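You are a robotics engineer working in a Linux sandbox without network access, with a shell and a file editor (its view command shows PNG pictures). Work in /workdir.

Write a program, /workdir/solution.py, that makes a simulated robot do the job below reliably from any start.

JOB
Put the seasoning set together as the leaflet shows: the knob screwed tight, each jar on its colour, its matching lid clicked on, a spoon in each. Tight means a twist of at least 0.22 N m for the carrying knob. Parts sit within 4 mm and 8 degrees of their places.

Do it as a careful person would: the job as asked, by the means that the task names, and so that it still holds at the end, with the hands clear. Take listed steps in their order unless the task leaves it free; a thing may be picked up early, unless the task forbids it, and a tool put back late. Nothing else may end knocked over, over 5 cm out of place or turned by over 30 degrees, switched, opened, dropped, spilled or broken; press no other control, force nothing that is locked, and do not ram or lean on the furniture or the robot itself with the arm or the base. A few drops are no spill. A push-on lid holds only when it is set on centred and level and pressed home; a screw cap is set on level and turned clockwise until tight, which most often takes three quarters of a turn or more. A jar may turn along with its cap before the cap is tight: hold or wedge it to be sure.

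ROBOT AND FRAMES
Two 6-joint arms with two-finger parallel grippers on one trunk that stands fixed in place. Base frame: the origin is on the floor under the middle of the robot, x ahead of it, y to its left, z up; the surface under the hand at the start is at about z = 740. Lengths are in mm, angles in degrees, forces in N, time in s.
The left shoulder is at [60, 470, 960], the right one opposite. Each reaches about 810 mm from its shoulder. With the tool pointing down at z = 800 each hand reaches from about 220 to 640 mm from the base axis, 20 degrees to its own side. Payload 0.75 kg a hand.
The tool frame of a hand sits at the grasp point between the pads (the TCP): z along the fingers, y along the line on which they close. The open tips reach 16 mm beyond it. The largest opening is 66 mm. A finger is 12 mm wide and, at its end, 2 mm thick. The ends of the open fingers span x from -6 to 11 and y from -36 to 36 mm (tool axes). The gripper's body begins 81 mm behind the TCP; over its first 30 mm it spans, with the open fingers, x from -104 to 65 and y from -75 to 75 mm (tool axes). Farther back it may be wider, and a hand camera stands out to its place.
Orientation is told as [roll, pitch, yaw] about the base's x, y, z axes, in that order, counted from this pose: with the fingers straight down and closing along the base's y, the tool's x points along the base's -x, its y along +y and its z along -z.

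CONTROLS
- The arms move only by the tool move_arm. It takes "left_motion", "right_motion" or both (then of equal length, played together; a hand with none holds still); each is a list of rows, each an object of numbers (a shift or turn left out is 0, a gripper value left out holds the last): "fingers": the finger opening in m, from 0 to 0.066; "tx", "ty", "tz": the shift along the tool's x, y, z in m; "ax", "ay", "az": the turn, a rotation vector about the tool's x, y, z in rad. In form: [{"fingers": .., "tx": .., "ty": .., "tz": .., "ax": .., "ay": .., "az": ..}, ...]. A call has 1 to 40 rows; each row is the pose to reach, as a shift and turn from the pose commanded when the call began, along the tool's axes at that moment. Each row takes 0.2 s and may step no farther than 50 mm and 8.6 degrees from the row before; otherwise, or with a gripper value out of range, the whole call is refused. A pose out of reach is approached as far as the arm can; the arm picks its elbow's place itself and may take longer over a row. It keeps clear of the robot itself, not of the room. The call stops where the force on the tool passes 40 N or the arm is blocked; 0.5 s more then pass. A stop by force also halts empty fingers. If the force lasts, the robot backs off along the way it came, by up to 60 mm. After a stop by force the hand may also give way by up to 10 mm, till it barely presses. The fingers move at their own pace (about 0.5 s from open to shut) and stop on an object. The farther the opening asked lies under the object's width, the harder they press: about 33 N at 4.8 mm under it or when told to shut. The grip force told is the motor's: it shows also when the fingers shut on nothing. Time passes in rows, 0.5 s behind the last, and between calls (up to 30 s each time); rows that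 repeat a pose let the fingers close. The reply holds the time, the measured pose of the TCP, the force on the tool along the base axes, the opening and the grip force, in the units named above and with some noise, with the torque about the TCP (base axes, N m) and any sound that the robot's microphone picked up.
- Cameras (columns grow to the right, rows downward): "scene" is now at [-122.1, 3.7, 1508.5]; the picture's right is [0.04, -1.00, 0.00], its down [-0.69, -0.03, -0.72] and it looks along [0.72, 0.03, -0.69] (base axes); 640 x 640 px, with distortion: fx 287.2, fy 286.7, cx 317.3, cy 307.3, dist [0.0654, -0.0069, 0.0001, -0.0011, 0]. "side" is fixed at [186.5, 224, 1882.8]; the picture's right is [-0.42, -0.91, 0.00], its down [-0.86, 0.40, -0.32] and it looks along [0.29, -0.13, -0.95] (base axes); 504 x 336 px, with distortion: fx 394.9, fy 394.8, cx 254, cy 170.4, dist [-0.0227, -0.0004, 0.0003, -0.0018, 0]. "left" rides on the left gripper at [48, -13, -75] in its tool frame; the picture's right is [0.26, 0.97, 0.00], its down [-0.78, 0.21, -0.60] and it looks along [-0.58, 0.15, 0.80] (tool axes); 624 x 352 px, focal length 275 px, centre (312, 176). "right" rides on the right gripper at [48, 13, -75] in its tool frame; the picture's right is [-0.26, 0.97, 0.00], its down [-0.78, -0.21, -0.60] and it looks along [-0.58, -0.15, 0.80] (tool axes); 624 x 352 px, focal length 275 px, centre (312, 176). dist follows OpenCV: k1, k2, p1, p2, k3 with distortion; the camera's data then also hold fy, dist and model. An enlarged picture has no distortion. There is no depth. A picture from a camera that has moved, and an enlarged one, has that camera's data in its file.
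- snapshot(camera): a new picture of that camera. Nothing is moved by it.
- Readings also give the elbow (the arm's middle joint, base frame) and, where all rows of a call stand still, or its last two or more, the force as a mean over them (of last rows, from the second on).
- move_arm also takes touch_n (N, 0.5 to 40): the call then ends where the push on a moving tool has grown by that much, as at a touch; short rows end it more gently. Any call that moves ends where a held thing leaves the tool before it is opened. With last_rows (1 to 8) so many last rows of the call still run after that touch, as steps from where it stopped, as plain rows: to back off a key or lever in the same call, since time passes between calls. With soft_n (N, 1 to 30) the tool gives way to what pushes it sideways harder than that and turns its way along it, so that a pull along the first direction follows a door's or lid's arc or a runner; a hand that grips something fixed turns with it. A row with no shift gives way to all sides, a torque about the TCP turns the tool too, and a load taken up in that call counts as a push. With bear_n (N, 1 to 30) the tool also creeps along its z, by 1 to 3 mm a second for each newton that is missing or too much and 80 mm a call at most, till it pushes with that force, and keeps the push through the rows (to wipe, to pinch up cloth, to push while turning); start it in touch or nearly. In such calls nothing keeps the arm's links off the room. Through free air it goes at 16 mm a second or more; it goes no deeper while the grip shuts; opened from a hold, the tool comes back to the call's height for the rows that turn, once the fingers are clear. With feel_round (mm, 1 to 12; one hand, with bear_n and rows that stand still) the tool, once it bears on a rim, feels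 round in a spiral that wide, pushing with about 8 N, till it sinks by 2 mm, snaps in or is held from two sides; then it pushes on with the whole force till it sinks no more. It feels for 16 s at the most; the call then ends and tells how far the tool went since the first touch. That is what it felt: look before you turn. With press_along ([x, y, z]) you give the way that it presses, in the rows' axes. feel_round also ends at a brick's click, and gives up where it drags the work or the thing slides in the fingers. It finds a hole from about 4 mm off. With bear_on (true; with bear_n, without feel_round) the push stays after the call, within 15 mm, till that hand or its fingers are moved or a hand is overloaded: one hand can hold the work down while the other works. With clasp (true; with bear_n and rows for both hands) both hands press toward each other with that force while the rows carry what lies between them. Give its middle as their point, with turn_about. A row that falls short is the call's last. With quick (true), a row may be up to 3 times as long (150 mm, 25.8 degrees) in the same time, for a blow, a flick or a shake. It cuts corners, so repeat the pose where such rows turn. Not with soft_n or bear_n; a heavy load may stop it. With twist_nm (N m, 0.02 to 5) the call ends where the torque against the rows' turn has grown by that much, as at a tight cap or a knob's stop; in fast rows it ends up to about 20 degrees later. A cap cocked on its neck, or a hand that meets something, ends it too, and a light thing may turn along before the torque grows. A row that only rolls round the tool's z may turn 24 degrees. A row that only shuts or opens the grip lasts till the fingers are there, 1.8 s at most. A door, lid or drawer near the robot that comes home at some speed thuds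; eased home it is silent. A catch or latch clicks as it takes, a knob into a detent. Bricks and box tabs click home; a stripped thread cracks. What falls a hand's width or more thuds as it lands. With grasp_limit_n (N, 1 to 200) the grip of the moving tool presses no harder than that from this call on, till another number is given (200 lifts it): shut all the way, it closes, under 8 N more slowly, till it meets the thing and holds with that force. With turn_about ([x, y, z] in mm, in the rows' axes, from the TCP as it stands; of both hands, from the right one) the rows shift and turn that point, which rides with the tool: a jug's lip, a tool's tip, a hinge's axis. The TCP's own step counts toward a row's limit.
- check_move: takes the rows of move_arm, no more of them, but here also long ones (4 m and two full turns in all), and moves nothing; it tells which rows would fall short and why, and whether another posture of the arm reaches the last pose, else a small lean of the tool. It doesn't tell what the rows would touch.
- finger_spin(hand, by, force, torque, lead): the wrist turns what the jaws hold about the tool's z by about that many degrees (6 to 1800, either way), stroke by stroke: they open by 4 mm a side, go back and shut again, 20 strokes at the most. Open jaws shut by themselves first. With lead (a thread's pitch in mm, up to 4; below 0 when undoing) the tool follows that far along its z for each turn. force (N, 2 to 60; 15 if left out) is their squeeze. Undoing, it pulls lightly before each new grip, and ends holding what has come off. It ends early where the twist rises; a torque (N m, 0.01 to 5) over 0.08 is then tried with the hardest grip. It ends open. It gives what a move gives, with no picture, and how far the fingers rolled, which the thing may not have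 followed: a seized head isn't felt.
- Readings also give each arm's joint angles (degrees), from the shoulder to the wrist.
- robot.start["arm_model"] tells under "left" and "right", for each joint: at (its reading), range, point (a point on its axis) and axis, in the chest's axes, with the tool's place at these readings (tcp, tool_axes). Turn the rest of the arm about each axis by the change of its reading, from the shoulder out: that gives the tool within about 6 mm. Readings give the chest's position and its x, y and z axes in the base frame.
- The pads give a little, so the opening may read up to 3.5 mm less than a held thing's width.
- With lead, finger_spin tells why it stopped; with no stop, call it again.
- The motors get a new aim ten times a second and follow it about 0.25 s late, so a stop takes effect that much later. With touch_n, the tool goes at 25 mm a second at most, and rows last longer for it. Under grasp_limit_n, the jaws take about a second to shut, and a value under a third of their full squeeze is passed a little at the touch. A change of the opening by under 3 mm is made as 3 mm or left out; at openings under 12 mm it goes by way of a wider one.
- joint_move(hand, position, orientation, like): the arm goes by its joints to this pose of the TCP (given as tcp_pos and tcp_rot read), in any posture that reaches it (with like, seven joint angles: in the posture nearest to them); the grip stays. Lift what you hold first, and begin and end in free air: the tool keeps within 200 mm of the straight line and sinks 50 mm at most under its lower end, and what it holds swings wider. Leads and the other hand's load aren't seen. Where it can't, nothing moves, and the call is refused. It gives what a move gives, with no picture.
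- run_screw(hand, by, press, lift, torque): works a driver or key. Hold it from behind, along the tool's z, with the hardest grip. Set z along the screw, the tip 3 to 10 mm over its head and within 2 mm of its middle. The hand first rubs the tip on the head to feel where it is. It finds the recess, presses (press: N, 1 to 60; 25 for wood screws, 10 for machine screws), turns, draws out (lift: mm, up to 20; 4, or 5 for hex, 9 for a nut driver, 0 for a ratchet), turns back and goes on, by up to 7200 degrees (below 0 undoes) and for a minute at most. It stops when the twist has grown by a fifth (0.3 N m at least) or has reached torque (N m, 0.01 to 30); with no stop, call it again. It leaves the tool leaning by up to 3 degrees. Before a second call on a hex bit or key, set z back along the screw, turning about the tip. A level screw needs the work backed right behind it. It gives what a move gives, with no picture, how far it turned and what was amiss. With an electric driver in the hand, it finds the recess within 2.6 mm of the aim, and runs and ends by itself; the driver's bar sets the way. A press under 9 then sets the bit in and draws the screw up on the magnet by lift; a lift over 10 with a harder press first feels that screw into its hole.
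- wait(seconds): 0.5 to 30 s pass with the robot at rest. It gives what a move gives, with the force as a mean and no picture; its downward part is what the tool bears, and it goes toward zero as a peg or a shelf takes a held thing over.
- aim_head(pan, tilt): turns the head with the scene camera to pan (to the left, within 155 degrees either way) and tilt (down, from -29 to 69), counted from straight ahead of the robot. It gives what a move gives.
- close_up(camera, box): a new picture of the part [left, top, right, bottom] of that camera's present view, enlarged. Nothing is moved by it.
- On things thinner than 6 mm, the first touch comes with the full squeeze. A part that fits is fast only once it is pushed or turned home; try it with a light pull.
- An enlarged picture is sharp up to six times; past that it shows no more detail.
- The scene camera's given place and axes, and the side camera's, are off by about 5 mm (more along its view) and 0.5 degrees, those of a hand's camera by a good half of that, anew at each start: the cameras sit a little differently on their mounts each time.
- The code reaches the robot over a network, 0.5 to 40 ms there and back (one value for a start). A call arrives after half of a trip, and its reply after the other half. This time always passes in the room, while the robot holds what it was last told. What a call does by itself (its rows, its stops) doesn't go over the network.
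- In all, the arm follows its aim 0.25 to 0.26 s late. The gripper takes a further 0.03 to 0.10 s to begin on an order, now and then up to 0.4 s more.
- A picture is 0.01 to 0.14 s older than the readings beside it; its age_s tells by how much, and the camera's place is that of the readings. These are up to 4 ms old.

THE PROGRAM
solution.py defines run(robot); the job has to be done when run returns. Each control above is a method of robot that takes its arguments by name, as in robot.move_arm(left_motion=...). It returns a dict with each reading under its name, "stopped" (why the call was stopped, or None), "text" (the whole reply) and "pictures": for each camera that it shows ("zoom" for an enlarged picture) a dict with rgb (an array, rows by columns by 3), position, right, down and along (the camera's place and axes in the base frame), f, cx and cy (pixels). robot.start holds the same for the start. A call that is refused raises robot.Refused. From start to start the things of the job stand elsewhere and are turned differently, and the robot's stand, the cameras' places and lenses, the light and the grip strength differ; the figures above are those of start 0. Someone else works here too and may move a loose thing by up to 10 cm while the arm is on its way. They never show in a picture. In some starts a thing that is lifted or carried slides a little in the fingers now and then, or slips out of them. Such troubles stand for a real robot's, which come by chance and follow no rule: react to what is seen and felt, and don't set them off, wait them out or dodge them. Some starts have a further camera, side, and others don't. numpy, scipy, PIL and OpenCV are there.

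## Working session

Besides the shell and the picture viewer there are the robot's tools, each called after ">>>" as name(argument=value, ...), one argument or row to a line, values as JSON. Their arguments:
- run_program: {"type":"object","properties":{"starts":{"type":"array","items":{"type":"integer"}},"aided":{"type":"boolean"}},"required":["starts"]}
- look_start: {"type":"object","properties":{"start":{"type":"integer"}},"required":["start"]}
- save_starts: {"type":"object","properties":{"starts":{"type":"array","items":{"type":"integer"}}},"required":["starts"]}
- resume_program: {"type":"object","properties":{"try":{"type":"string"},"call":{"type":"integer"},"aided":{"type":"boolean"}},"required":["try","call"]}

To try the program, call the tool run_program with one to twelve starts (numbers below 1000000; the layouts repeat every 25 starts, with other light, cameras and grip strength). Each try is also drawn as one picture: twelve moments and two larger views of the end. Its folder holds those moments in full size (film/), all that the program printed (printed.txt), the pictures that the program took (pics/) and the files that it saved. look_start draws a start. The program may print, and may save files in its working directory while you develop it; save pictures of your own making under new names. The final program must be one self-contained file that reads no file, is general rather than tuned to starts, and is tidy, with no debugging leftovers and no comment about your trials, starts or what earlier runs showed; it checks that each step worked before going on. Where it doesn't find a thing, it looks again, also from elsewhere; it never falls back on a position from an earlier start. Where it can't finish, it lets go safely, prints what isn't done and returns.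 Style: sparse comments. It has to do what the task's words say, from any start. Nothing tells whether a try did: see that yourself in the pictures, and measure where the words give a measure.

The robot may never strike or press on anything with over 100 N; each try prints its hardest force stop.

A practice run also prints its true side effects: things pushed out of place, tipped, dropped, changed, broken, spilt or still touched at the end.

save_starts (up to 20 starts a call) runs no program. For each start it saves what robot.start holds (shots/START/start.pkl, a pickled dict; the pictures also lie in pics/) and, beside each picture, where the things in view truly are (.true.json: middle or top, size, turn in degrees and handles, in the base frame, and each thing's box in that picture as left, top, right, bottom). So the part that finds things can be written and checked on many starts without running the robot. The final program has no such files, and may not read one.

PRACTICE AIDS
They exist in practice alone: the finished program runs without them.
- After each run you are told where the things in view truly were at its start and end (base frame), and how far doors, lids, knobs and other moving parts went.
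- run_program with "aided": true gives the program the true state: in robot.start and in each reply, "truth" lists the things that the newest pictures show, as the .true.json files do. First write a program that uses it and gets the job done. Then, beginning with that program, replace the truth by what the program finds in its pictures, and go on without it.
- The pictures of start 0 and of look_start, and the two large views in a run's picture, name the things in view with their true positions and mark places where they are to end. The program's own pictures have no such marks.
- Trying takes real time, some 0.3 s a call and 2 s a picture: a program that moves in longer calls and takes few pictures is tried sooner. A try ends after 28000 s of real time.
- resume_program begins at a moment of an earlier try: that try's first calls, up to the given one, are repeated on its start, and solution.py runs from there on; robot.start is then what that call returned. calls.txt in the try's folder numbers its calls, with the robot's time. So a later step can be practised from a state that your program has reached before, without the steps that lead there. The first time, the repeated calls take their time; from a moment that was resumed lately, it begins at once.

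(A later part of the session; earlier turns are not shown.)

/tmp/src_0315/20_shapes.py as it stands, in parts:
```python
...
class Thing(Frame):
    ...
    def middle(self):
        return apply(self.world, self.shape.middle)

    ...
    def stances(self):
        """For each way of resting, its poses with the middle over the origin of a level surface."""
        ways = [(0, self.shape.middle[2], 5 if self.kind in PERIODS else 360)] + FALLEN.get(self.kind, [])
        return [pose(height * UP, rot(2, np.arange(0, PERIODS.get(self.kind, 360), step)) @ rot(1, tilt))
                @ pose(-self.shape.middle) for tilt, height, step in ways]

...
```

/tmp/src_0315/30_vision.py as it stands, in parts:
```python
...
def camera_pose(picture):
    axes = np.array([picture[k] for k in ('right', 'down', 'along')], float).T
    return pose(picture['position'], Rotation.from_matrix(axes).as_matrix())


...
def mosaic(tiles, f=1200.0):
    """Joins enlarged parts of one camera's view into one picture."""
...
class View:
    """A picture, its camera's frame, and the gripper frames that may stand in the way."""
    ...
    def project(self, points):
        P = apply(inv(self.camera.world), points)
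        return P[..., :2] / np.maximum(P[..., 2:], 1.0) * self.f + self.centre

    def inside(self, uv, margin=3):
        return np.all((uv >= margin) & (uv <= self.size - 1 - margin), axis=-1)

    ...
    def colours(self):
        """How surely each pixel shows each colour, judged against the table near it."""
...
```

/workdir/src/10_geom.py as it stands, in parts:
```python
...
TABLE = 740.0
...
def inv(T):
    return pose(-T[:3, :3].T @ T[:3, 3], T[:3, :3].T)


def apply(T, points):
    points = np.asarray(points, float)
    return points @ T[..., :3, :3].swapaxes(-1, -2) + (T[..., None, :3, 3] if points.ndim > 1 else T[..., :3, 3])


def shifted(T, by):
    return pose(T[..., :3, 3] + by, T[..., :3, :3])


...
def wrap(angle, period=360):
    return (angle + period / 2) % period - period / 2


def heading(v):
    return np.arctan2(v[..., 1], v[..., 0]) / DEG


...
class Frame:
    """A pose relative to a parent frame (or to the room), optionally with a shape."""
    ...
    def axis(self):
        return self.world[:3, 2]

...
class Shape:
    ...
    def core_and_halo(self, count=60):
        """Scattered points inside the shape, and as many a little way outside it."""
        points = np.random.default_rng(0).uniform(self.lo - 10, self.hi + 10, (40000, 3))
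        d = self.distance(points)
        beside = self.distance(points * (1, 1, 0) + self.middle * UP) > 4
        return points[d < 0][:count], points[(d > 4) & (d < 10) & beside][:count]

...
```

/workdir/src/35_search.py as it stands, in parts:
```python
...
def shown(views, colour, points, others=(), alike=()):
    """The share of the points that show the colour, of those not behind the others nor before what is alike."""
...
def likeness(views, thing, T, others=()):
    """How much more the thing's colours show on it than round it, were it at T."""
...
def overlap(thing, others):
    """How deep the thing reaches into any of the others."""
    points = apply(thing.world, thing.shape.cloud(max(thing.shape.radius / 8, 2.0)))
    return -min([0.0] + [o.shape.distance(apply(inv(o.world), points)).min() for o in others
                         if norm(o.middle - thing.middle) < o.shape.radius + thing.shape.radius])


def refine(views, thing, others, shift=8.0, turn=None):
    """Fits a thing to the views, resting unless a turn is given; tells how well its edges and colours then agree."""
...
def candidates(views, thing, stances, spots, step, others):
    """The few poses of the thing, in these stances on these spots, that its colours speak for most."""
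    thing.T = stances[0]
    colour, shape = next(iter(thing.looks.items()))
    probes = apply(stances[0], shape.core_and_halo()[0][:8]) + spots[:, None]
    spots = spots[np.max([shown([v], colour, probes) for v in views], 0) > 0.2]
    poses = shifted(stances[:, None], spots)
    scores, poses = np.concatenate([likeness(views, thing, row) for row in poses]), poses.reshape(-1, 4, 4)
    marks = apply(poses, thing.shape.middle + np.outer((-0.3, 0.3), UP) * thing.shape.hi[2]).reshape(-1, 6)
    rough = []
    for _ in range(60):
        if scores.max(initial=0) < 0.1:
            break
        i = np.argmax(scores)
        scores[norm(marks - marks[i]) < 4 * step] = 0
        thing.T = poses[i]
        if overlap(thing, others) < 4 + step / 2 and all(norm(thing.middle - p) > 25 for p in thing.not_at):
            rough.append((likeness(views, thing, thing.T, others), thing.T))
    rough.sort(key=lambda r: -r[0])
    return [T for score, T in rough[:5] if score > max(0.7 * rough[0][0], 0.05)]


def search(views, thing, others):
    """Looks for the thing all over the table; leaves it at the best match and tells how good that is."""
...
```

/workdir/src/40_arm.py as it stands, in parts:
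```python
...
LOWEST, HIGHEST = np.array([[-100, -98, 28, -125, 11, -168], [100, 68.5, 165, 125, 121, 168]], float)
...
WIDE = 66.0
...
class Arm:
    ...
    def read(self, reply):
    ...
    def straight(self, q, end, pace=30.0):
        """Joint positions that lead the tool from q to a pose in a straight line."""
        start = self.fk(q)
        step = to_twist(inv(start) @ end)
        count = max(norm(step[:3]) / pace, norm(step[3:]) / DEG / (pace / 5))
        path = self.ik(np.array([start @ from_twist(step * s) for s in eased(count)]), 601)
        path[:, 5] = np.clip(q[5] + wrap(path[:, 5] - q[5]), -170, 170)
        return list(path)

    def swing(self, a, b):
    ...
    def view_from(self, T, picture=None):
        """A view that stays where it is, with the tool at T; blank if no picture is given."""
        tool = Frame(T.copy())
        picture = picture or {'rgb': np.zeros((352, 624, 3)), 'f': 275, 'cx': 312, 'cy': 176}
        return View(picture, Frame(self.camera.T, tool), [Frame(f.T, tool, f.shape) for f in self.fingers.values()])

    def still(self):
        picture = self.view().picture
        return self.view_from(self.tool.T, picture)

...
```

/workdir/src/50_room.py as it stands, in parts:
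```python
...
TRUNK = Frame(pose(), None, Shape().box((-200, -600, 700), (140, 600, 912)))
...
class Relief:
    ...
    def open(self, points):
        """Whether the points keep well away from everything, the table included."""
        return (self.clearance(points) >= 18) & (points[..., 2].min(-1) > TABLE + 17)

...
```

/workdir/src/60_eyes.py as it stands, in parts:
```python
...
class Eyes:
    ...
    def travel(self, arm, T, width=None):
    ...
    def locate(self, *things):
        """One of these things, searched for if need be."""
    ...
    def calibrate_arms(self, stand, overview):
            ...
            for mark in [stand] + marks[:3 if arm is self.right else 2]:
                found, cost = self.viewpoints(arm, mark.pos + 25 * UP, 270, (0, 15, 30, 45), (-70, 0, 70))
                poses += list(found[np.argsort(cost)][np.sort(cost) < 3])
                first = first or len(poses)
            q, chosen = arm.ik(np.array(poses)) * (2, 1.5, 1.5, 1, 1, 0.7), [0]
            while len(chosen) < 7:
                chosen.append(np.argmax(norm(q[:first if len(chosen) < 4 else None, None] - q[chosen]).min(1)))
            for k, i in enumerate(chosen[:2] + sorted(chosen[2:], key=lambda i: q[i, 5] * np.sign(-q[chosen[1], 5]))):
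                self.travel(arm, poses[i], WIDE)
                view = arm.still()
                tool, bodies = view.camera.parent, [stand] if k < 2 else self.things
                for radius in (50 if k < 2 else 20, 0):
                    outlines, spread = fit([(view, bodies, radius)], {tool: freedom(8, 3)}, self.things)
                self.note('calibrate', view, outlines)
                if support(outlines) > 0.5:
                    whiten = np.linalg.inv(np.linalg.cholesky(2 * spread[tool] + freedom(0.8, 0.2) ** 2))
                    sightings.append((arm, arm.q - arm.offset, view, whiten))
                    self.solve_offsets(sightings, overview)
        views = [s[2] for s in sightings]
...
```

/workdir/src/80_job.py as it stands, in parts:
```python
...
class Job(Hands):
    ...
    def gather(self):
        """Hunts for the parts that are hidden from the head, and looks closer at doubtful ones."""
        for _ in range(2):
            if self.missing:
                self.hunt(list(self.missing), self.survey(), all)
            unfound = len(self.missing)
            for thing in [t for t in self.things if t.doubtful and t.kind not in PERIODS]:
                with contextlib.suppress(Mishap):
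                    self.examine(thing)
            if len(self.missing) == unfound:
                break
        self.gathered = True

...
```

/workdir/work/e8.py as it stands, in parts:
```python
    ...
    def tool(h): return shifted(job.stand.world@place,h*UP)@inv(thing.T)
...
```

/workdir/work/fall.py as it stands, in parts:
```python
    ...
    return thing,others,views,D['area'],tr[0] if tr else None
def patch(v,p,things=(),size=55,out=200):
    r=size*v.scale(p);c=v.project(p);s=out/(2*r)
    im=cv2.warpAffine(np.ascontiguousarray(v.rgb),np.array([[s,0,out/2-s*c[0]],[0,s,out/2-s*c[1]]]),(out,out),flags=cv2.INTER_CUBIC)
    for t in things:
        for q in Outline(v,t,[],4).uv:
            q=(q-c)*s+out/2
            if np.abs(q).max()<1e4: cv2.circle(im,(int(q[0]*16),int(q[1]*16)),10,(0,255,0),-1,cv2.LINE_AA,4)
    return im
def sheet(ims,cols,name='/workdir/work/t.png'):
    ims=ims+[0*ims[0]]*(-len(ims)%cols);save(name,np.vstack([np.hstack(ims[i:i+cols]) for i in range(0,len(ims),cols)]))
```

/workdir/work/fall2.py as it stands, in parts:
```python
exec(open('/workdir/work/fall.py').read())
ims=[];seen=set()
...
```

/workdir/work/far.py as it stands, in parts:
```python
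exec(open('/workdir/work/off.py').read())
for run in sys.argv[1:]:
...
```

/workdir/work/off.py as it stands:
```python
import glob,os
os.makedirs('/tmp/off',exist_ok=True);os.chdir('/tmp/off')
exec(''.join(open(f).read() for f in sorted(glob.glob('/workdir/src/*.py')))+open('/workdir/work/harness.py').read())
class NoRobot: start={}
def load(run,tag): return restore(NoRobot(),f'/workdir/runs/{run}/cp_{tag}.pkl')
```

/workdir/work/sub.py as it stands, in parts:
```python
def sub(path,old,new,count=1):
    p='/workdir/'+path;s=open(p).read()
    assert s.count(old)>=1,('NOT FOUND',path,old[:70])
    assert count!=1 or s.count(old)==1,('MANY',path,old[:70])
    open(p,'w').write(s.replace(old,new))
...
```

>>> run_program(
  starts=[25,26,27,28,29,30,31,32,33,34,35,37],
  aided=true,
)

```text
start 25: the simulator could not run this start; take another

start 26: the simulator could not run this start; take another

start 27: the program ran to its end; ended at 461 s after 182 calls; force stops 0; side effects: none; picture: runs/031_start27/film.png
truly, at the start (base frame, mm): seasoning stand base middle [524.0, 28.0, 815.0], turned 85.0 degrees; short spacer middle [359.0, 131.0, 751.0], turned 134.0 degrees; jar guard middle [474.0, 301.0, 754.0], turned -90.0 degrees; long spacer middle [617.0, 330.0, 775.0], turned -145.0 degrees; red spoon jar middle [519.0, -160.0, 775.0], turned -54.0 degrees; stopper spoon middle [373.0, 441.0, 786.0], turned 121.0 degrees; yellow spoon jar middle [362.0, -178.0, 775.0], turned -22.0 degrees; stopper spoon middle [364.0, 489.0, 755.0], turned -170.0 degrees; green spoon jar middle [631.0, -276.0, 775.0], turned -104.0 degrees; stopper spoon middle [551.0, 171.0, 755.0], turned -10.0 degrees; blue spoon jar middle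 [361.0, -346.0, 775.0], turned -176.0 degrees; stopper spoon middle [353.0, 377.0, 755.0], turned 83.0 degrees; carrying knob middle [294.0, 130.0, 756.0], turned -174.0 degrees; red jar lid middle [292.0, -2.0, 747.0], turned 179.0 degrees; yellow jar lid middle [481.0, -313.0, 747.0], turned -86.0 degrees; green jar lid middle [387.0, -82.0, 747.0], turned -103.0 degrees
truly, at the end (base frame, mm): seasoning stand base middle [524.0, 28.0, 815.0], turned 85.0 degrees; short spacer middle [359.0, 131.0, 751.0], turned 134.0 degrees; jar guard middle [474.0, 301.0, 754.0], turned -90.0 degrees; long spacer middle [617.0, 330.0, 775.0], turned -145.0 degrees; red spoon jar middle [519.0, -160.0, 775.0], turned -54.0 degrees; stopper spoon middle [373.0, 441.0, 786.0], turned 121.0 degrees; yellow spoon jar middle [362.0, -178.0, 775.0], turned -22.0 degrees; stopper spoon middle [364.0, 489.0, 755.0], turned -170.0 degrees; green spoon jar middle [631.0, -276.0, 775.0], turned -104.0 degrees; stopper spoon middle [551.0, 171.0, 755.0], turned -10.0 degrees; blue spoon jar middle [361.0, -346.0, 775.0], turned -176.0 degrees; stopper spoon middle [353.0, 377.0, 755.0], turned 83.0 degrees; carrying knob middle [294.0, 130.0, 756.0], turned -174.0 degrees; red jar lid middle [292.0, -2.0, 747.0], turned 179.0 degrees; yellow jar lid middle [481.0, -313.0, 747.0], turned -86.0 degrees; green jar lid middle [387.0, -82.0, 747.0], turned -103.0 degrees
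FAR 28 left [ -0. -11. 138.] [ 17.  44.  30. -25. 125. 122.] 
Trouble with finding the stand: the left arm did not get through: it fell short.
  [29] FAR 54 left [-15. -13. 136.] [ 16.  44.  31. -25. 124. 122.] 
Trouble with finding the stand: the left arm did not get through: it fell short.
  [55] FAR 76 left [141. 453. 162.] [ 17.  46.  29. -24. 125. 127.] 
Trouble with finding the stand: the left arm did not get through: it fell short.
  [77] FAR 102 left [-17. -17. 137.] [ 16.  44.  31. -25. 124. 122.] 
Trouble with finding the stand: the left arm did not get through: it fell short.
  [103] FAR 128 left [-11. -20. 137.] [ 15.  45.  29. -26. 124. 120.] 
Trouble with finding the stand: the left arm did not get through: it fell short.
  [129] FAR 154 left [-15. -15. 137.] [ 16.  44.  30. -25. 124. 122.] 
Trouble with finding the stand: the left arm did not get through: it fell short.
  [155] FAR 180 left [-16. -14. 137.] [ 16.  44.  30. -25. 124. 122.] 
Trouble with finding the stand: the left arm did not get through: it fell short.
['finding the stand', 'finding the parts', 'moving the stand', 'short spacer', 'guard', 'long spacer', 'knob', 'red jar', 'yellow jar', 'green jar', 'blue jar', 'red lid', 'yellow lid', 'green lid', 'blue lid', 'spoon in the red jar', 'spoon in the yellow jar', 'spoon in the green jar', 'spoon in the blue jar'] real 941

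start 28: the program ran to its end; ended at 1728 s after 979 calls; force stops 0; side effects: none; picture: runs/031_start28/film.png
truly, at the start (base frame, mm): seasoning stand base middle [470.0, 38.0, 815.0], turned -84.0 degrees; short spacer middle [347.0, 465.0, 751.0], turned -56.0 degrees; jar guard middle [462.0, 276.0, 754.0], turned -85.0 degrees; long spacer middle [282.0, 193.0, 783.0], turned 16.0 degrees; red spoon jar middle [428.0, -166.0, 775.0], turned -153.0 degrees; stopper spoon middle [341.0, 272.0, 755.0], turned 120.0 degrees; yellow spoon jar middle [665.0, -281.0, 775.0], turned 39.0 degrees; stopper spoon middle [441.0, 496.0, 756.0], turned -122.0 degrees; green spoon jar middle [288.0, -230.0, 775.0], turned 127.0 degrees; stopper spoon middle [293.0, 383.0, 755.0], turned 0.0 degrees; blue spoon jar middle [624.0, -34.0, 775.0], turned 109.0 degrees; stopper spoon middle [616.0, 262.0, 755.0], turned 165.0 degrees; carrying knob middle [626.0, 136.0, 756.0], turned 15.0 degrees; red jar lid middle [602.0, -122.0, 747.0], turned -65.0 degrees; yellow jar lid middle [332.0, -327.0, 747.0], turned -48.0 degrees; green jar lid middle [307.0, 125.0, 747.0], turned -1.0 degrees
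truly, at the end (base frame, mm): seasoning stand base middle [381.0, -121.0, 815.0], turned -118.0 degrees; short spacer middle [381.0, -121.0, 769.0], turned -128.0 degrees; jar guard middle [381.0, -121.0, 794.0], turned 151.0 degrees; long spacer middle [381.0, -120.0, 843.0], turned -19.0 degrees; red spoon jar middle [365.0, -63.0, 788.0], turned -78.0 degrees; stopper spoon middle [323.0, -138.0, 813.0], turned -77.0 degrees; yellow spoon jar middle [323.0, -138.0, 788.0], turned 79.0 degrees; stopper spoon middle [441.0, 496.0, 756.0], turned -122.0 degrees; green spoon jar middle [400.0, -178.0, 788.0], turned 144.0 degrees; stopper spoon middle [364.0, -63.0, 813.0], turned 6.0 degrees; blue spoon jar middle [439.0, -103.0, 788.0], turned 157.0 degrees; stopper spoon middle [400.0, -178.0, 813.0], turned -14.0 degrees; carrying knob middle [381.0, -121.0, 894.0], turned 8.0 degrees; red jar lid middle [365.0, -63.0, 821.0], turned -115.0 degrees; yellow jar lid middle [323.0, -138.0, 821.0], turned -22.0 degrees; green jar lid middle [400.0, -178.0, 821.0], turned -22.0 degrees
Trouble with yellow lid: the yellow lid is not where it was.
  [550] Trouble with spoon in the green jar: the fingers missed the spoon.
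  [746] Trouble with spoon in the blue jar: the spoon is nowhere to be seen.
  [848] Trouble with spoon in the blue jar: the spoon is nowhere to be seen.
  [902] Trouble with spoon in the blue jar: the spoon is not where it seemed to be.
  [925] Trouble with spoon in the blue jar: the spoon is not where it seemed to be.
  [938] Trouble with spoon in the blue jar: the spoon is not where it seemed to be.
  [951] Trouble with spoon in the blue jar: the spoon is not where it seemed to be.
  [964] Trouble with spoon in the blue jar: the spoon is not where it seemed to be.
['spoon in the blue jar'] real 2122

start 29: the simulator could not run this start; take another

start 30: the simulator could not run this start; take another

start 31: the simulator could not run this start; take another

start 32: the simulator could not run this start; take another

start 33: the simulator could not run this start; take another

start 34: the program ran to its end; ended at 1769 s after 1035 calls; force stops 2, the hardest at 40 N; side effects: none; picture: runs/031_start34/film.png
truly, at the start (base frame, mm): seasoning stand base middle [629.0, -101.0, 815.0], turned 100.0 degrees; short spacer middle [714.0, 218.0, 751.0], turned 146.0 degrees; jar guard middle [490.0, 129.0, 754.0], turned -179.0 degrees; long spacer middle [492.0, -26.0, 775.0], turned 62.0 degrees; red spoon jar middle [589.0, -426.0, 775.0], turned -19.0 degrees; stopper spoon middle [352.0, 357.0, 755.0], turned -155.0 degrees; yellow spoon jar middle [403.0, -72.0, 775.0], turned 20.0 degrees; green spoon jar middle [568.0, -312.0, 775.0], turned 104.0 degrees; stopper spoon middle [297.0, 151.0, 755.0], turned 21.0 degrees; blue spoon jar middle [418.0, -187.0, 775.0], turned -91.0 degrees;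 stopper spoon middle [730.0, 367.0, 755.0], turned 141.0 degrees; carrying knob middle [352.0, 269.0, 756.0], turned -29.0 degrees; red jar lid middle [398.0, -455.0, 747.0], turned -102.0 degrees; yellow jar lid middle [498.0, -474.0, 747.0], turned 53.0 degrees; green jar lid middle [335.0, -194.0, 747.0], turned -85.0 degrees; blue jar lid middle [432.0, -338.0, 747.0], turned 19.0 degrees
truly, at the end (base frame, mm): seasoning stand base middle [373.0, -112.0, 815.0], turned 110.0 degrees; short spacer middle [373.0, -112.0, 769.0], turned 121.0 degrees; jar guard middle [373.0, -112.0, 794.0], turned -162.0 degrees; long spacer middle [373.0, -112.0, 843.0], turned 90.0 degrees; red spoon jar middle [427.0, -139.0, 788.0], turned 98.0 degrees; stopper spoon middle [352.0, 357.0, 755.0], turned -155.0 degrees; yellow spoon jar middle [399.0, -58.0, 788.0], turned -140.0 degrees; stopper spoon middle [532.0, 382.0, 755.0], turned -102.0 degrees; green spoon jar middle [318.0, -86.0, 788.0], turned 93.0 degrees; stopper spoon middle [426.0, -139.0, 813.0], turned -15.0 degrees; blue spoon jar middle [346.0, -165.0, 788.0], turned -94.0 degrees; stopper spoon middle [399.0, -58.0, 813.0], turned 87.0 degrees; carrying knob middle [373.0, -112.0, 894.0], turned -109.0 degrees; red jar lid middle [427.0, -139.0, 821.0], turned -75.0 degrees; yellow jar lid middle [399.0, -58.0, 821.0], turned 163.0 degrees; green jar lid middle [318.0, -86.0, 821.0], turned -141.0 degrees
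[214] STOP stopped in row 5 (right hand): the force on the tool passed its limit at 40 N (the reading
Trouble with moving the stand: the right arm did not get through: stopped in row 5 (right hand): the force on the tool passed its limit at 40 N (the readings are from after the stop); the commanded pose is now the measured one.
  [214] FAR 215 right [ -1.   1. -42.] [33. 47. 56. -2. 38.  2.] 
Trouble with moving the stand: the right arm did not get through: it fell short.
  [216] [217] STOP stopped in row 6 (right hand): the force on the tool passed its limit at 40 N (the reading
Trouble with moving the stand: the right arm did not get through: stopped in row 6 (right hand): the force on the tool passed its limit at 40 N (the readings are from after the stop); the commanded pose is now the measured one.
  [217] Trouble with guard: the guard does not go in.
  [370] Trouble with spoon in the green jar: the spoon is nowhere to be seen.
  [963] Trouble with spoon in the green jar: the spoon cannot be taken where it is.
  [994] Trouble with spoon in the green jar: the spoon cannot be taken where it is.
  [1003] Trouble with spoon in the green jar: the spoon cannot be taken where it is.
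  [1011] Trouble with spoon in the green jar: the spoon cannot be taken where it is.
  [1019] Trouble with spoon in the green jar: the spoon cannot be taken where it is.
  [1027] Trouble with spoon in the green jar: the spoon cannot be taken where it is.
['spoon in the green jar', 'spoon in the blue jar'] real 2155

start 35: the simulator could not run this start; take another

start 37: the program did not end by itself; ended at 105 s after 48 calls; force stops 0; side effects: none; picture: runs/031_start37/film.png
truly, at the start (base frame, mm): seasoning stand base middle [567.0, -78.0, 815.0], turned -100.0 degrees; short spacer middle [358.0, 165.0, 748.0], turned 89.0 degrees; jar guard middle [493.0, 126.0, 754.0], turned -89.0 degrees; long spacer middle [638.0, 137.0, 775.0], turned -12.0 degrees; red spoon jar middle [346.0, -216.0, 775.0], turned -58.0 degrees; stopper spoon middle [593.0, 307.0, 756.0], turned -169.0 degrees; yellow spoon jar middle [522.0, -224.0, 775.0], turned 111.0 degrees; stopper spoon middle [307.0, 233.0, 755.0], turned 35.0 degrees; green spoon jar middle [444.0, -328.0, 775.0], turned 65.0 degrees; stopper spoon middle [415.0, 322.0, 756.0], turned 90.0 degrees; blue spoon jar middle [628.0, -287.0, 775.0], turned -151.0 degrees; stopper spoon middle [325.0, 344.0, 755.0], turned 62.0 degrees; carrying knob middle [395.0, -114.0, 756.0], turned -171.0 degrees; red jar lid middle [472.0, -491.0, 747.0], turned 0.0 degrees; yellow jar lid middle [252.0, -97.0, 747.0], turned -61.0 degrees; green jar lid middle [532.0, -399.0, 747.0], turned -80.0 degrees
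truly, at the end (base frame, mm): seasoning stand base middle [567.0, -78.0, 815.0], turned -100.0 degrees; short spacer middle [358.0, 165.0, 748.0], turned 89.0 degrees; jar guard middle [493.0, 126.0, 754.0], turned -89.0 degrees; long spacer middle [638.0, 137.0, 775.0], turned -12.0 degrees; red spoon jar middle [346.0, -216.0, 775.0], turned -58.0 degrees; stopper spoon middle [593.0, 307.0, 756.0], turned -169.0 degrees; yellow spoon jar middle [522.0, -224.0, 775.0], turned 111.0 degrees; stopper spoon middle [307.0, 233.0, 755.0], turned 35.0 degrees; green spoon jar middle [444.0, -328.0, 775.0], turned 65.0 degrees; stopper spoon middle [415.0, 322.0, 756.0], turned 90.0 degrees; blue spoon jar middle [628.0, -287.0, 775.0], turned -151.0 degrees; stopper spoon middle [325.0, 344.0, 755.0], turned 62.0 degrees; carrying knob middle [395.0, -114.0, 756.0], turned -171.0 degrees; red jar lid middle [472.0, -491.0, 747.0], turned 0.0 degrees; yellow jar lid middle [252.0, -97.0, 747.0], turned -61.0 degrees; green jar lid middle [532.0, -399.0, 747.0], turned -80.0 degrees
```

```bash
cd /workdir; free -m; ls runs | tail; ls runs/031_start37 | head -30; tail -5 runs/031_start37/printed.txt runs/031_start37/calls.txt | cut -c1-300; cat /sys/fs/cgroup/memory.max /sys/fs/cgroup/memory.peak /sys/fs/cgroup/memory.events 2>/dev/null; df -h /workdir | tail -1; du -sh runs
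```

```text
               total        used        free      shared  buff/cache   available
Mem:            3987         401        3236          13         581        3585
Swap:              0           0           0
031_start27
031_start28
031_start29
031_start30
031_start31
031_start32
031_start33
031_start34
031_start35
031_start37
calls.txt
film
film.png
log.txt
n0018_8.jpg
n0020_9.jpg
n0022_0.jpg
n0025_1.jpg
n0027_2.jpg
n0029_3.jpg
n0031_4.jpg
n0035_5.jpg
n0037_6.jpg
n0039_7.jpg
n0041_8.jpg
n0043_9.jpg
n0045_0.jpg
n0048_1.jpg
n0048_2.jpg
pics
printed.txt
solution.py
/dev/vda        252G  5.4G   76G   7% /
3.8G	runstail: option used in invalid context -- 5
```

```bash
cd /workdir && cat work/mv.py; sed -n 22,32p runs/031_start27/calls.txt | cut -c1-200; grep -v found runs/031_start27/log.txt | head -12; python3 work/mv.py 031_start27 22 30
```

```text
import pickle,sys,numpy as np
np.set_printoptions(precision=2,suppress=True,linewidth=220,floatmode='fixed',sign=' ')
M=pickle.load(open(f'runs/{sys.argv[1]}/moves.pkl','rb'));a,b=map(int,sys.argv[2:4])
for m in M:
    if a<=m['n']<=b: print(m['n'],m['side'][0],f"{m['rows']:2d} t{m['t']:.1f}",'e',m['goal']-m['q'],''.join('-0+'[int(w)+1] for w in m['way']),'miss',m['miss'].round(1),'F',np.round(m['F']).astype(int),'w',m['w'])
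22 49.1 s move_arm
23 49.1 s snapshot
24 57.0 s move_arm
25 57.0 s snapshot
26 62.7 s move_arm
27 62.7 s snapshot
28 68.7 s move_arm
29 69.4 s joint_move
30 73.8 s move_arm
31 73.8 s close_up
32 73.8 s close_up
   true stand [524.  28.  85.] est [515.1  23.1]
[18] calibrate 0.85
[20] calibrate 0.87
[23] calibrate 0.63 0.69 0.87 0.83 0.73 0.25 0.56 0.56 0.36 0.08 0.43 0.0 0.56 0.6
[25] calibrate 0.83 0.87 0.65 0.78 0.0 0.74 0.48 0.0 0.0 0.0
[27] calibrate 0.84 0.68 0.65 0.57 0.0
** FAILED Mishap('the left arm did not get through: it fell short')
** recover
== rec1 call 29 t=69.4 real=132 incalls=39
[42] calibrate 0.85
[44] calibrate 0.83
[46] calibrate 0.72 0.9 0.81 0.91 0.39 0.69 0.68 0.45 0.4 0.33 0.27 0.0 0.0 0.5 0.32 0.19
22 l 10 t49.1 e [-0.04  0.07  0.66 -0.14 -0.52 -0.03] +++--+ miss [ 1.80  0.80  3.40] F [ 2  2  3] w 66.0
24 l 34 t57.0 e [-0.01  0.35 -0.10  0.00  0.12  0.18] -+++-- miss [ 0.10 -0.20  3.10] F [ 2 -4  4] w 66.0
26 l 23 t62.7 e [-0.08  0.30 -0.17 -0.46  0.14 -0.22] +++--+ miss [ 0.30  1.40  1.30] F [ 2 -2  2] w 66.0
28 l 31 t68.7 e [  0.92   0.28  26.43   5.01 -23.05  15.07] ++++-+ miss [  0.20 -10.50 138.40] F [-17  -5  -7] w 66.0
30 l 19 t73.8 e [ 0.10  0.12  0.25  0.12  0.12  0.16] +-++-- miss [ 1.40 -0.40  1.80] F [ 7  3  4] w 66.0
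```

```bash
cd /workdir && grep -n "found spoon\|examine\|==\|FAILED" runs/031_start28/log.txt | cut -c1-150 | head -90
```

```text
16:[14] found spoon 0.79 [331. 271. 756.]
17:[14] found spoon 0.76 [284. 383. 756.]
33:== finding_the_stand call 48 t=101.0 real=735 incalls=58
34:[68] found spoon 0.75 [620. 250. 756.]
35:== finding_the_parts call 91 t=202.2 real=812 incalls=112
56:== moving_the_stand call 137 t=273.6 real=868 incalls=161
81:== short_spacer call 180 t=342.1 real=921 incalls=210
106:== guard call 218 t=400.1 real=971 incalls=257
123:== long_spacer call 246 t=443.9 real=1005 incalls=290
174:== knob call 393 t=710.1 real=1234 incalls=513
191:== red_jar call 422 t=762.0 real=1280 incalls=557
208:== yellow_jar call 449 t=810.2 real=1320 incalls=594
225:== green_jar call 476 t=856.9 real=1360 incalls=632
249:== blue_jar call 519 t=936.2 real=1423 incalls=692
267:== red_lid call 545 t=979.2 real=1458 incalls=725
271:** FAILED Mishap('the yellow lid is not where it was')
273:== rec1 call 550 t=991.2 real=1466 incalls=732
275:[563] examine yellow lid 0.63 0.82 [ 305. -248.  747.] [0. 0. 1.]
276:[563] examine yellow lid 0.18 0.82 [ 305. -248.  747.] [0. 0. 1.]
295:== yellow_lid call 589 t=1045.1 real=1520 incalls=779
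313:== green_lid call 615 t=1088.2 real=1558 incalls=815
331:== blue_lid call 641 t=1132.4 real=1599 incalls=853
354:== spoon_red_jar call 682 t=1198.4 real=1655 incalls=905
377:== spoon_yellow_jar call 724 t=1267.5 real=1710 incalls=956
388:** FAILED Mishap('the fingers missed the spoon')
390:== rec2 call 746 t=1303.9 real=1737 incalls=982
414:== spoon_green_jar call 803 t=1395.9 real=1815 incalls=1051
415:** FAILED Mishap('the spoon is nowhere to be seen')
417:== rec3 call 848 t=1499.5 real=1895 incalls=1109
418:** FAILED Mishap('the spoon is nowhere to be seen')
420:== rec4 call 902 t=1608.5 real=1986 incalls=1174
421:[921] found spoon 0.37 [720. 185. 754.]
422:[925] examine spoon 0.18 0.18 [775. 198. 759.] [-0.95  0.11 -0.31]
423:[925] examine spoon 0.06 0.18 [775. 198. 759.] [-0.95  0.11 -0.31]
424:** FAILED Mishap('the spoon is not where it seemed to be')
426:== rec5 call 925 t=1636.2 real=2024 incalls=1202
427:[934] found spoon 0.33 [387. 467. 782.]
428:[938] examine spoon 0.29 0.32 [408. 508. 758.] [ 0.91 -0.29 -0.29]
429:[938] examine spoon 0.14 0.32 [408. 508. 758.] [ 0.91 -0.29 -0.29]
430:** FAILED Mishap('the spoon is not where it seemed to be')
432:== rec6 call 938 t=1656.4 real=2047 incalls=1218
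433:[947] found spoon 0.23 [ 238. -442.  754.]
434:[951] examine spoon 0.01 0.23 [ 253. -390.  795.] [-0.34  0.9  -0.27]
435:[951] examine spoon 0.09 0.23 [ 253. -390.  795.] [-0.34  0.9  -0.27]
436:** FAILED Mishap('the spoon is not where it seemed to be')
438:== rec7 call 951 t=1673.7 real=2068 incalls=1234
439:[960] found spoon 0.32 [346. -94. 828.]
440:[964] examine spoon 0.46 0.35 [ 373. -109.  810.] [-0.11 -0.04  0.99]
441:[964] examine spoon 0.16 0.35 [ 373. -109.  810.] [-0.11 -0.04  0.99]
442:** FAILED Mishap('the spoon is not where it seemed to be')
444:== rec8 call 964 t=1695.1 real=2092 incalls=1251
445:[973] found spoon 0.25 [188. 602. 779.]
446:[978] examine spoon 0.16 0.25 [152. 612. 803.] [ 0.87 -0.39 -0.3 ]
447:[978] examine spoon 0.04 0.25 [152. 612. 803.] [ 0.87 -0.39 -0.3 ]
448:** FAILED Mishap('the spoon is not where it seemed to be')
```

View /workdir/runs/031_start28/film.png

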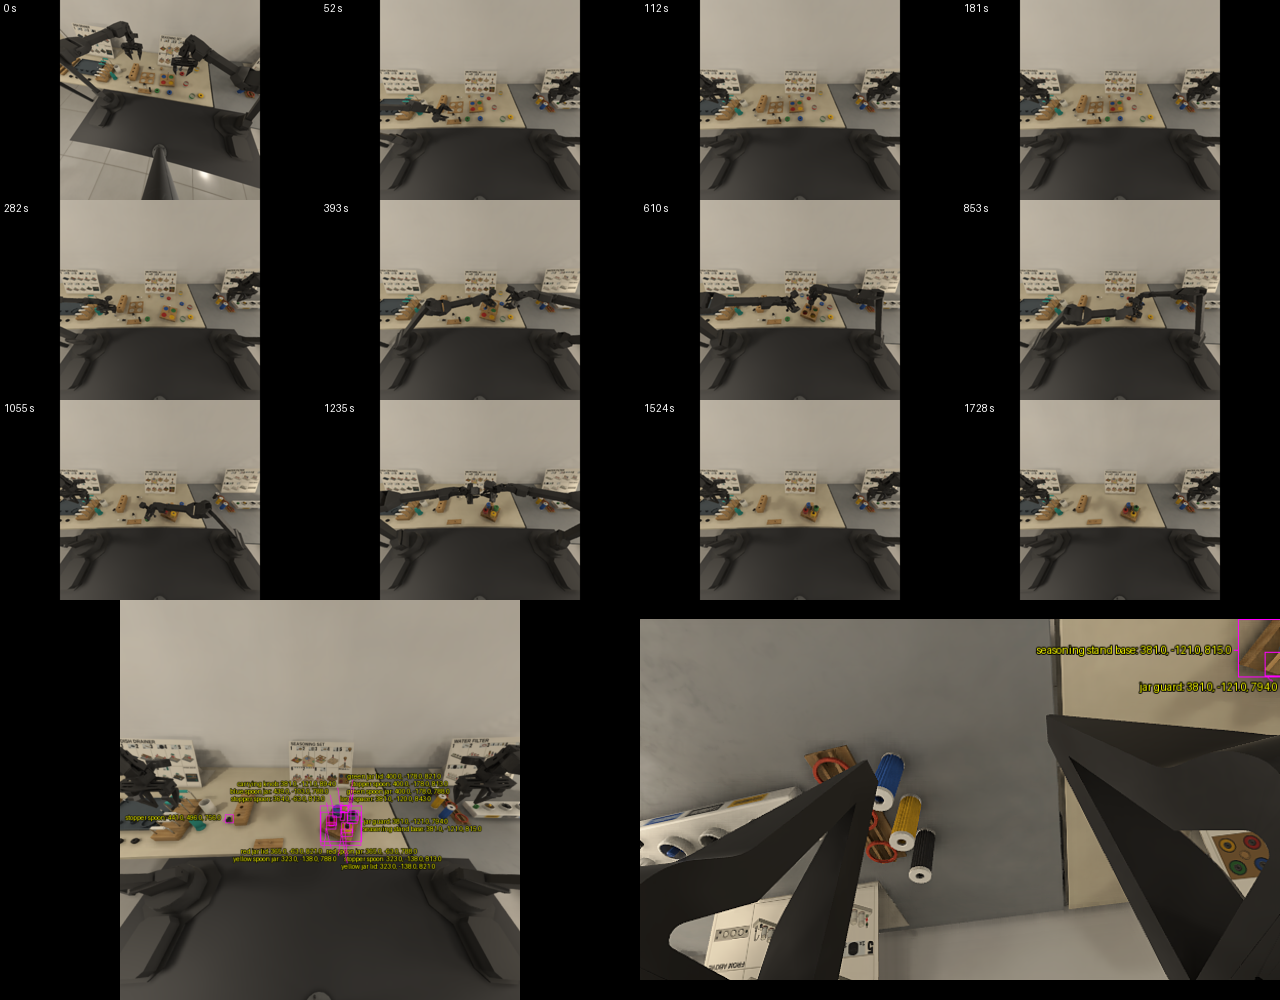

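```bash
cd /workdir && ls runs/031_start28/pics | wc -l; ls runs/031_start28/pics | sed -n 60,100p | tr '\n' ' '; cat > work/seen.py <<'E'
# patches of a run's pictures round a true point
exec(open('/workdir/work/off.py').read())
exec(open('/workdir/work/fall.py').read().split("def patch")[1].join(['def patch','']))
def save(n,im): cv2.imwrite(n,im[...,::-1])
run=sys.argv[1];p=np.array(list(map(float,sys.argv[2:5])));a,b=map(int,sys.argv[5:7]);ims=[]
for f in sorted(glob.glob(f'/workdir/runs/{run}/pics/*.json')):
    n=int(os.path.basename(f).split('_')[0])
    if not a<=n<=b or 'true' in f: continue
    D=json.load(open(f));g=[x for x in glob.glob(f[:-4]+'*') if not x.endswith('json')][0]
    D['rgb']=cv2.imread(g)[...,::-1];v=View(D,Frame(camera_pose(D)))
    if v.inside(v.project(p),5) and (p-v.camera.pos)@v.camera.axis>30:
        im=patch(v,p,size=80,out=210);cv2.putText(im,os.path.basename(f)[:9],(3,14),0,.5,(255,0,0),1);ims.append(im)
print(len(ims));sheet(ims[:35],7)
E
python3 work/seen.py 031_start28 441 496 755 0 200
```

```text
744
063_zoom.png 064_zoom.json 064_zoom.png 065_zoom.json 065_zoom.png 066_zoom.json 066_zoom.png 067_zoom.json 067_zoom.png 068_zoom.json 068_zoom.png 069_zoom.json 069_zoom.png 070_zoom.json 070_zoom.png 074_left.json 074_left.png 076_left.json 076_left.png 079_left.json 079_left.png 081_left.json 081_left.png 084_left.json 084_left.png 086_left.json 086_left.png 090_right.json 090_right.png 092_right.json 092_right.png 096_left.json 096_left.png 098_left.json 098_left.png 1000_zoom.json 1000_zoom.png 1001_zoom.json 1001_zoom.png 1002_zoom.json 1002_zoom.png 32
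```

View /workdir/work/t.png

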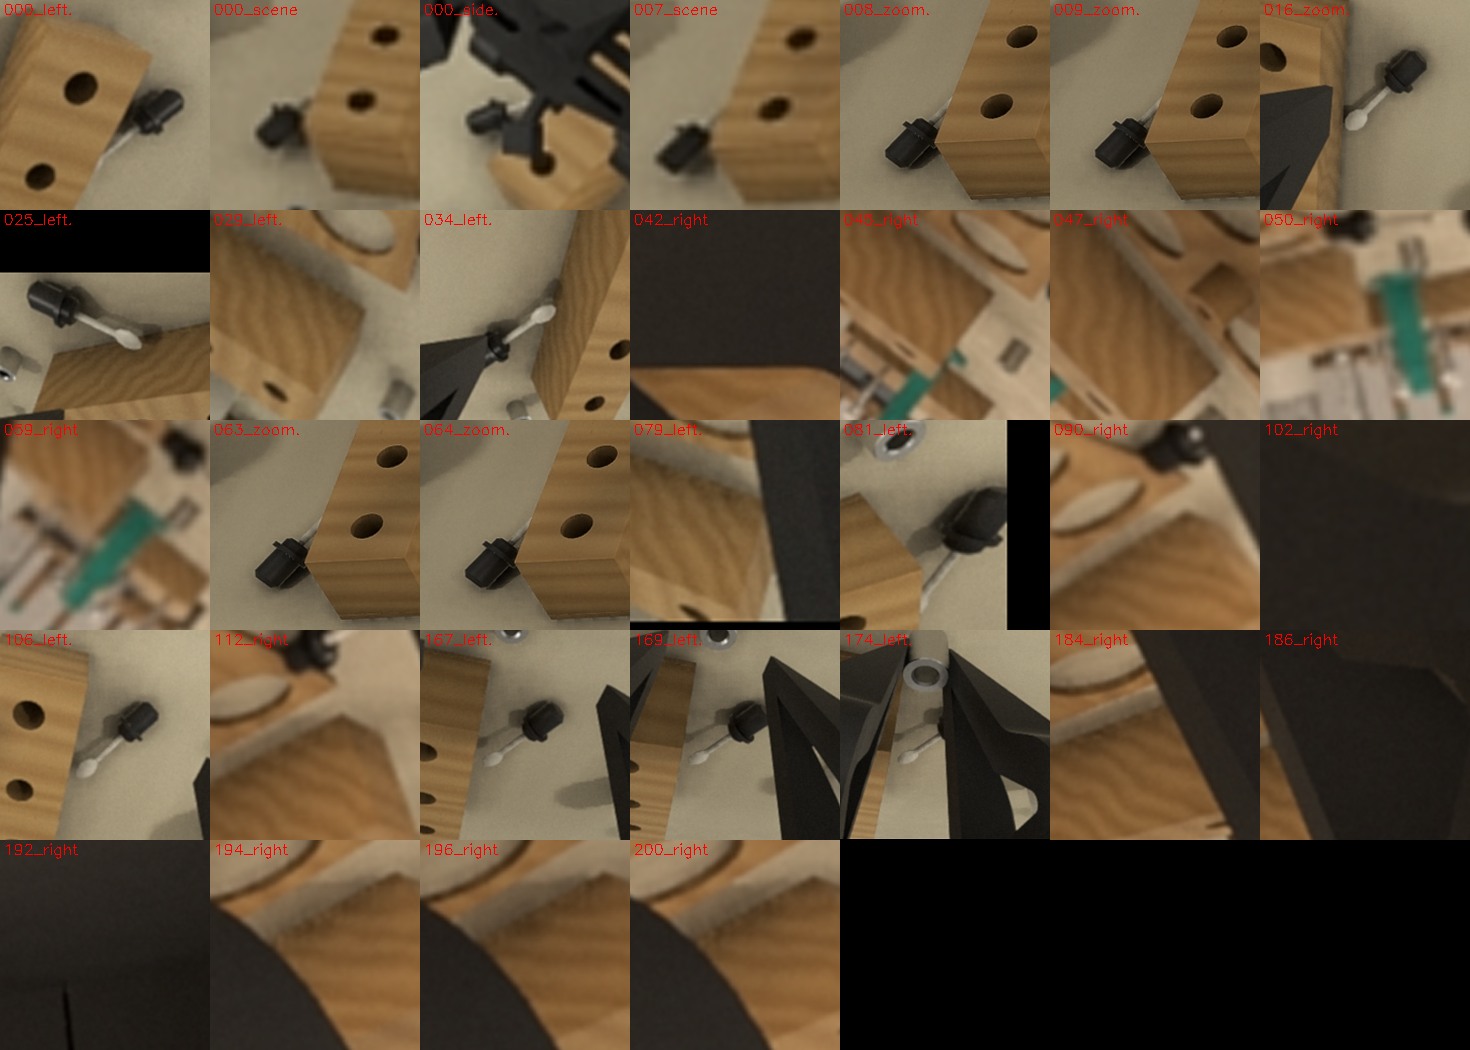

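```bash
cd /workdir && cat >> work/off.py <<'E'
def save(n,im): cv2.imwrite(n,im[...,::-1])
exec(open('/workdir/work/fall.py').read().split("def patch")[1].join(['def patch','']))
def picture(run,n):
    f=[f for f in glob.glob(f'/workdir/runs/{run}/pics/{n:03d}_*.json') if 'true' not in f][0]
    D=json.load(open(f));D['rgb']=cv2.imread([x for x in glob.glob(f[:-4]+'*') if not x.endswith('json')][0])[...,::-1];D['name']=f.split('_')[-1][:-5];return D
def hand_view(job,run,n):
    D=picture(run,n);arm=job.left if D['name']=='left' else job.right
    arm.locate(camera_pose(D)@inv(arm.mount));return arm.view_from(arm.tool.T,D)
def head_view(job,run,n):
    return View(mosaic([picture(run,n+k) for k in range(len(job.tiles))]),job.head,[TRUNK])
E
cat > /tmp/a.py <<'E'
exec(open('/workdir/work/off.py').read())
import resource
run='031_start28';job=load(run,'finding_the_parts');t=job.missing[0];print([m.name for m in job.missing],len(job.tiles),job.parts['rack'].T[:2,3],heading(job.parts['rack'].T[:3,0]))
ims=[]
for v in [head_view(job,run,63)]+[hand_view(job,run,n) for n in (25,34,81,106)]:
    t0=time.time();sc=search([v],t,job.things);print(round(sc,2),t.middle.round(),t.axis.round(2),time.time()-t0, resource.getrusage(0).ru_maxrss//1024)
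    best=max(((likeness([v],t,T,job.things),k,T) for k,T in enumerate(shifted(t.stances()[1][:,None],np.array([[x,y,TABLE] for x in range(420,450,3) for y in range(485,510,3)])).reshape(-1,4,4)[::3]) if not setattr(t,'T',T)),key=lambda r:r[0])
    t.T=best[2];print('  near',round(best[0],2),likeness([v],t,t.T),t.middle.round(),t.axis.round(2),'overlap',overlap(t,job.things),refine([v],t,job.things,4),overlap(t,job.things))
    ims.append(patch(v,t.middle,[t,job.parts['rack']],70,280))
    for c in('black','white'):
        w=View(dict(rgb=np.uint8(np.dstack([v.colours[c]]*3)*255),f=v.f,cx=v.centre[0],cy=v.centre[1]),v.camera);ims.append(patch(w,t.middle,[t],70,280))
sheet(ims,6)
E
python3 /tmp/a.py
```

```text
['spoon'] 8 [502.14 431.08] -177.38376199753594
0.27 [387. 467. 783.] [-0.02  0.04  1.  ] 3.019705295562744 345
  near 0.32 0.22426996 [444. 494. 755.] [-0.75  0.63 -0.19] overlap -0.0 0.4251498852721412 -0.0
0.45 [ 165. -317.  756.] [ 0.32 -0.93 -0.19] 2.745302438735962 345
  near 0.56 0.55815357 [447. 485. 755.] [-0.85  0.49 -0.19] overlap -0.0 0.6302375571617264 -0.0
0.35 [ 174. -559.  791.] [-0.01  0.    1.  ] 2.1597890853881836 345
  near 0.45 0.45302132 [447. 494. 755.] [-0.75  0.63 -0.19] overlap -0.0 0.6172060454964116 -0.0
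0.39 [219. 143. 783.] [-0.03 -0.01  1.  ] 1.3479564189910889 345
  near 0.35 0.364529 [447. 485. 755.] [-0.92  0.34 -0.19] overlap -0.0 0.3485194655655847 -0.0
0.4 [409. 490. 782.] [-0.01 -0.03  1.  ] 0.5371429920196533 345
  near 0.49 0.49453416 [447. 485. 755.] [-0.85  0.49 -0.19] overlap -0.0 0.6691875238043336 -0.0
```

View /workdir/work/t.png

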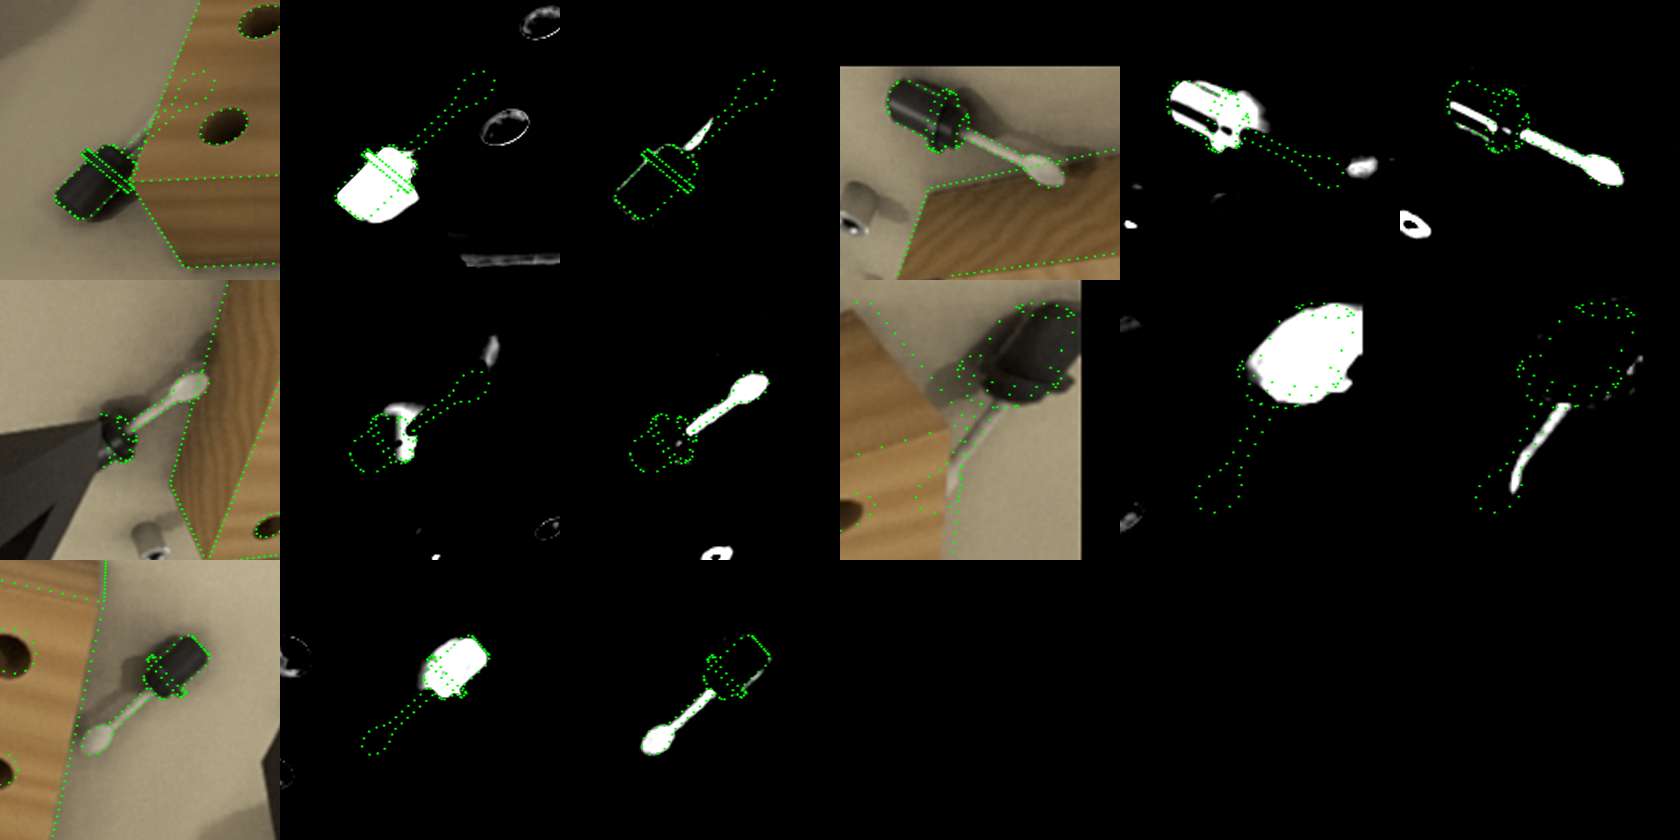

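```bash
cd /workdir && python3 - <<'E'
import sys,re; sys.path.insert(0,'/workdir/work')
from sub import *
sub('src/35_search.py',"""    probes = apply(stances[0], shape.core_and_halo()[0][:8]) + spots[:, None]
    spots = spots[np.max([shown([v], colour, probes) for v in views], 0) > 0.2]
""","""    stances = shifted(stances, -apply(stances, shape.middle) * (1, 1, 0))
    probes = apply(stances[::len(stances) // 3 + 2], shape.core_and_halo()[0][:8])
    spots = spots[np.max([shown(views, colour, points + spots[:, None]) for points in probes], 0) > 0.2]
""")
sub('src/40_arm.py',"""        path[:, 5] = np.clip(q[5] + wrap(path[:, 5] - q[5]), -170, 170)
        return list(path)
""","""        return list(np.clip(q + wrap(path - q), LOWEST - (9, 1, 9, 40, 99, 2), HIGHEST + (9, 1, 9, 40, 0, 2)))
""")
sub('src/60_eyes.py',"""                self.travel(arm, poses[i], WIDE)
                view = arm.still()
""","""                with contextlib.suppress(Mishap):
                    self.travel(arm, poses[i], WIDE)
                view = arm.still()
""")
E
python3 /tmp/a.py | grep -v near; python3 work/det.py 0 1 2 3 4 5 6 7 8 9 10 11 12 13 14
```

```text
['spoon'] 8 [502.14 431.08] -177.38376199753594
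0.28 [ 206. -461.  756.] [ 0.    0.98 -0.19] 3.755699872970581 341
0.65 [443. 487. 754.] [-0.82  0.54 -0.19] 3.129701614379883 341
0.64 [444. 490. 754.] [-0.82  0.54 -0.2 ] 2.7827529907226562 341
0.39 [219. 143. 783.] [-0.03 -0.01  1.  ] 1.5459091663360596 341
0.67 [451. 490. 755.] [-0.83  0.53 -0.18] 0.5176990032196045 341
0 80 66 68 82 79 79 78 79 68 61 62 66 79 75 71 65 32!849/57 31!877/59 73 22s
1 77 67 68 84 79 82 79 78 67 64 71 62 81 76 70 70 65 63 68 20s
2 79 61 66 81 81 78 81 81 74 68 67 66 82 78 67 65 63 31!701/151 71 29s
3 81 65 69 78 81 81 81 81 74 61 68 59 73 74 75 73 69 33!457/101 72 25s
4 80 72 66 85 82 82 79 80 67 65 65 69 82 76 73 71 69 59 70 24s
5 80 76 68 82 78 78 80 80 74 65 65 65 81 78 73 72 72 66 75 19s
6 79 49 67 84 82 80 81 81 62 64 16!512/0 63 77 66 69 67 62 28!218/102 73 25s
7 78 69 69 84 81 81 79 78 68 68 67 68 77 75 73 70 69 67 71 27s
8 79 70 68 85 77 79 78 78 72 63 66 68 75 77 71 68 63 58 67 28s
9 76 65 67 85 80 80 79 82 65 68 67 72 82 76 72 69 36!122/103 38!173/6 67 22s
10 81 64 68 84 81 80 78 79 67 66 71 62 78 74 76 71 58 36!299/101 69 22s
11 80 67 66 73 81 83 76 80 66 65 69 72 82 72 74 73 70 32!703/24 68 23s
12 80 69 67 85 79 83 78 81 75 66 68 65 81 76 73 72 37!838/143 34!524/100 40!438/1 24s
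13 78 69 68 85 79 80 82 79 70 67 70 68 83 77 74 72 72 69 65 26s
14 78 68 67 85 79 79 78 79 69 64 71 64 81 76 73 68 39!235/40 35!806/158 72 32s
```

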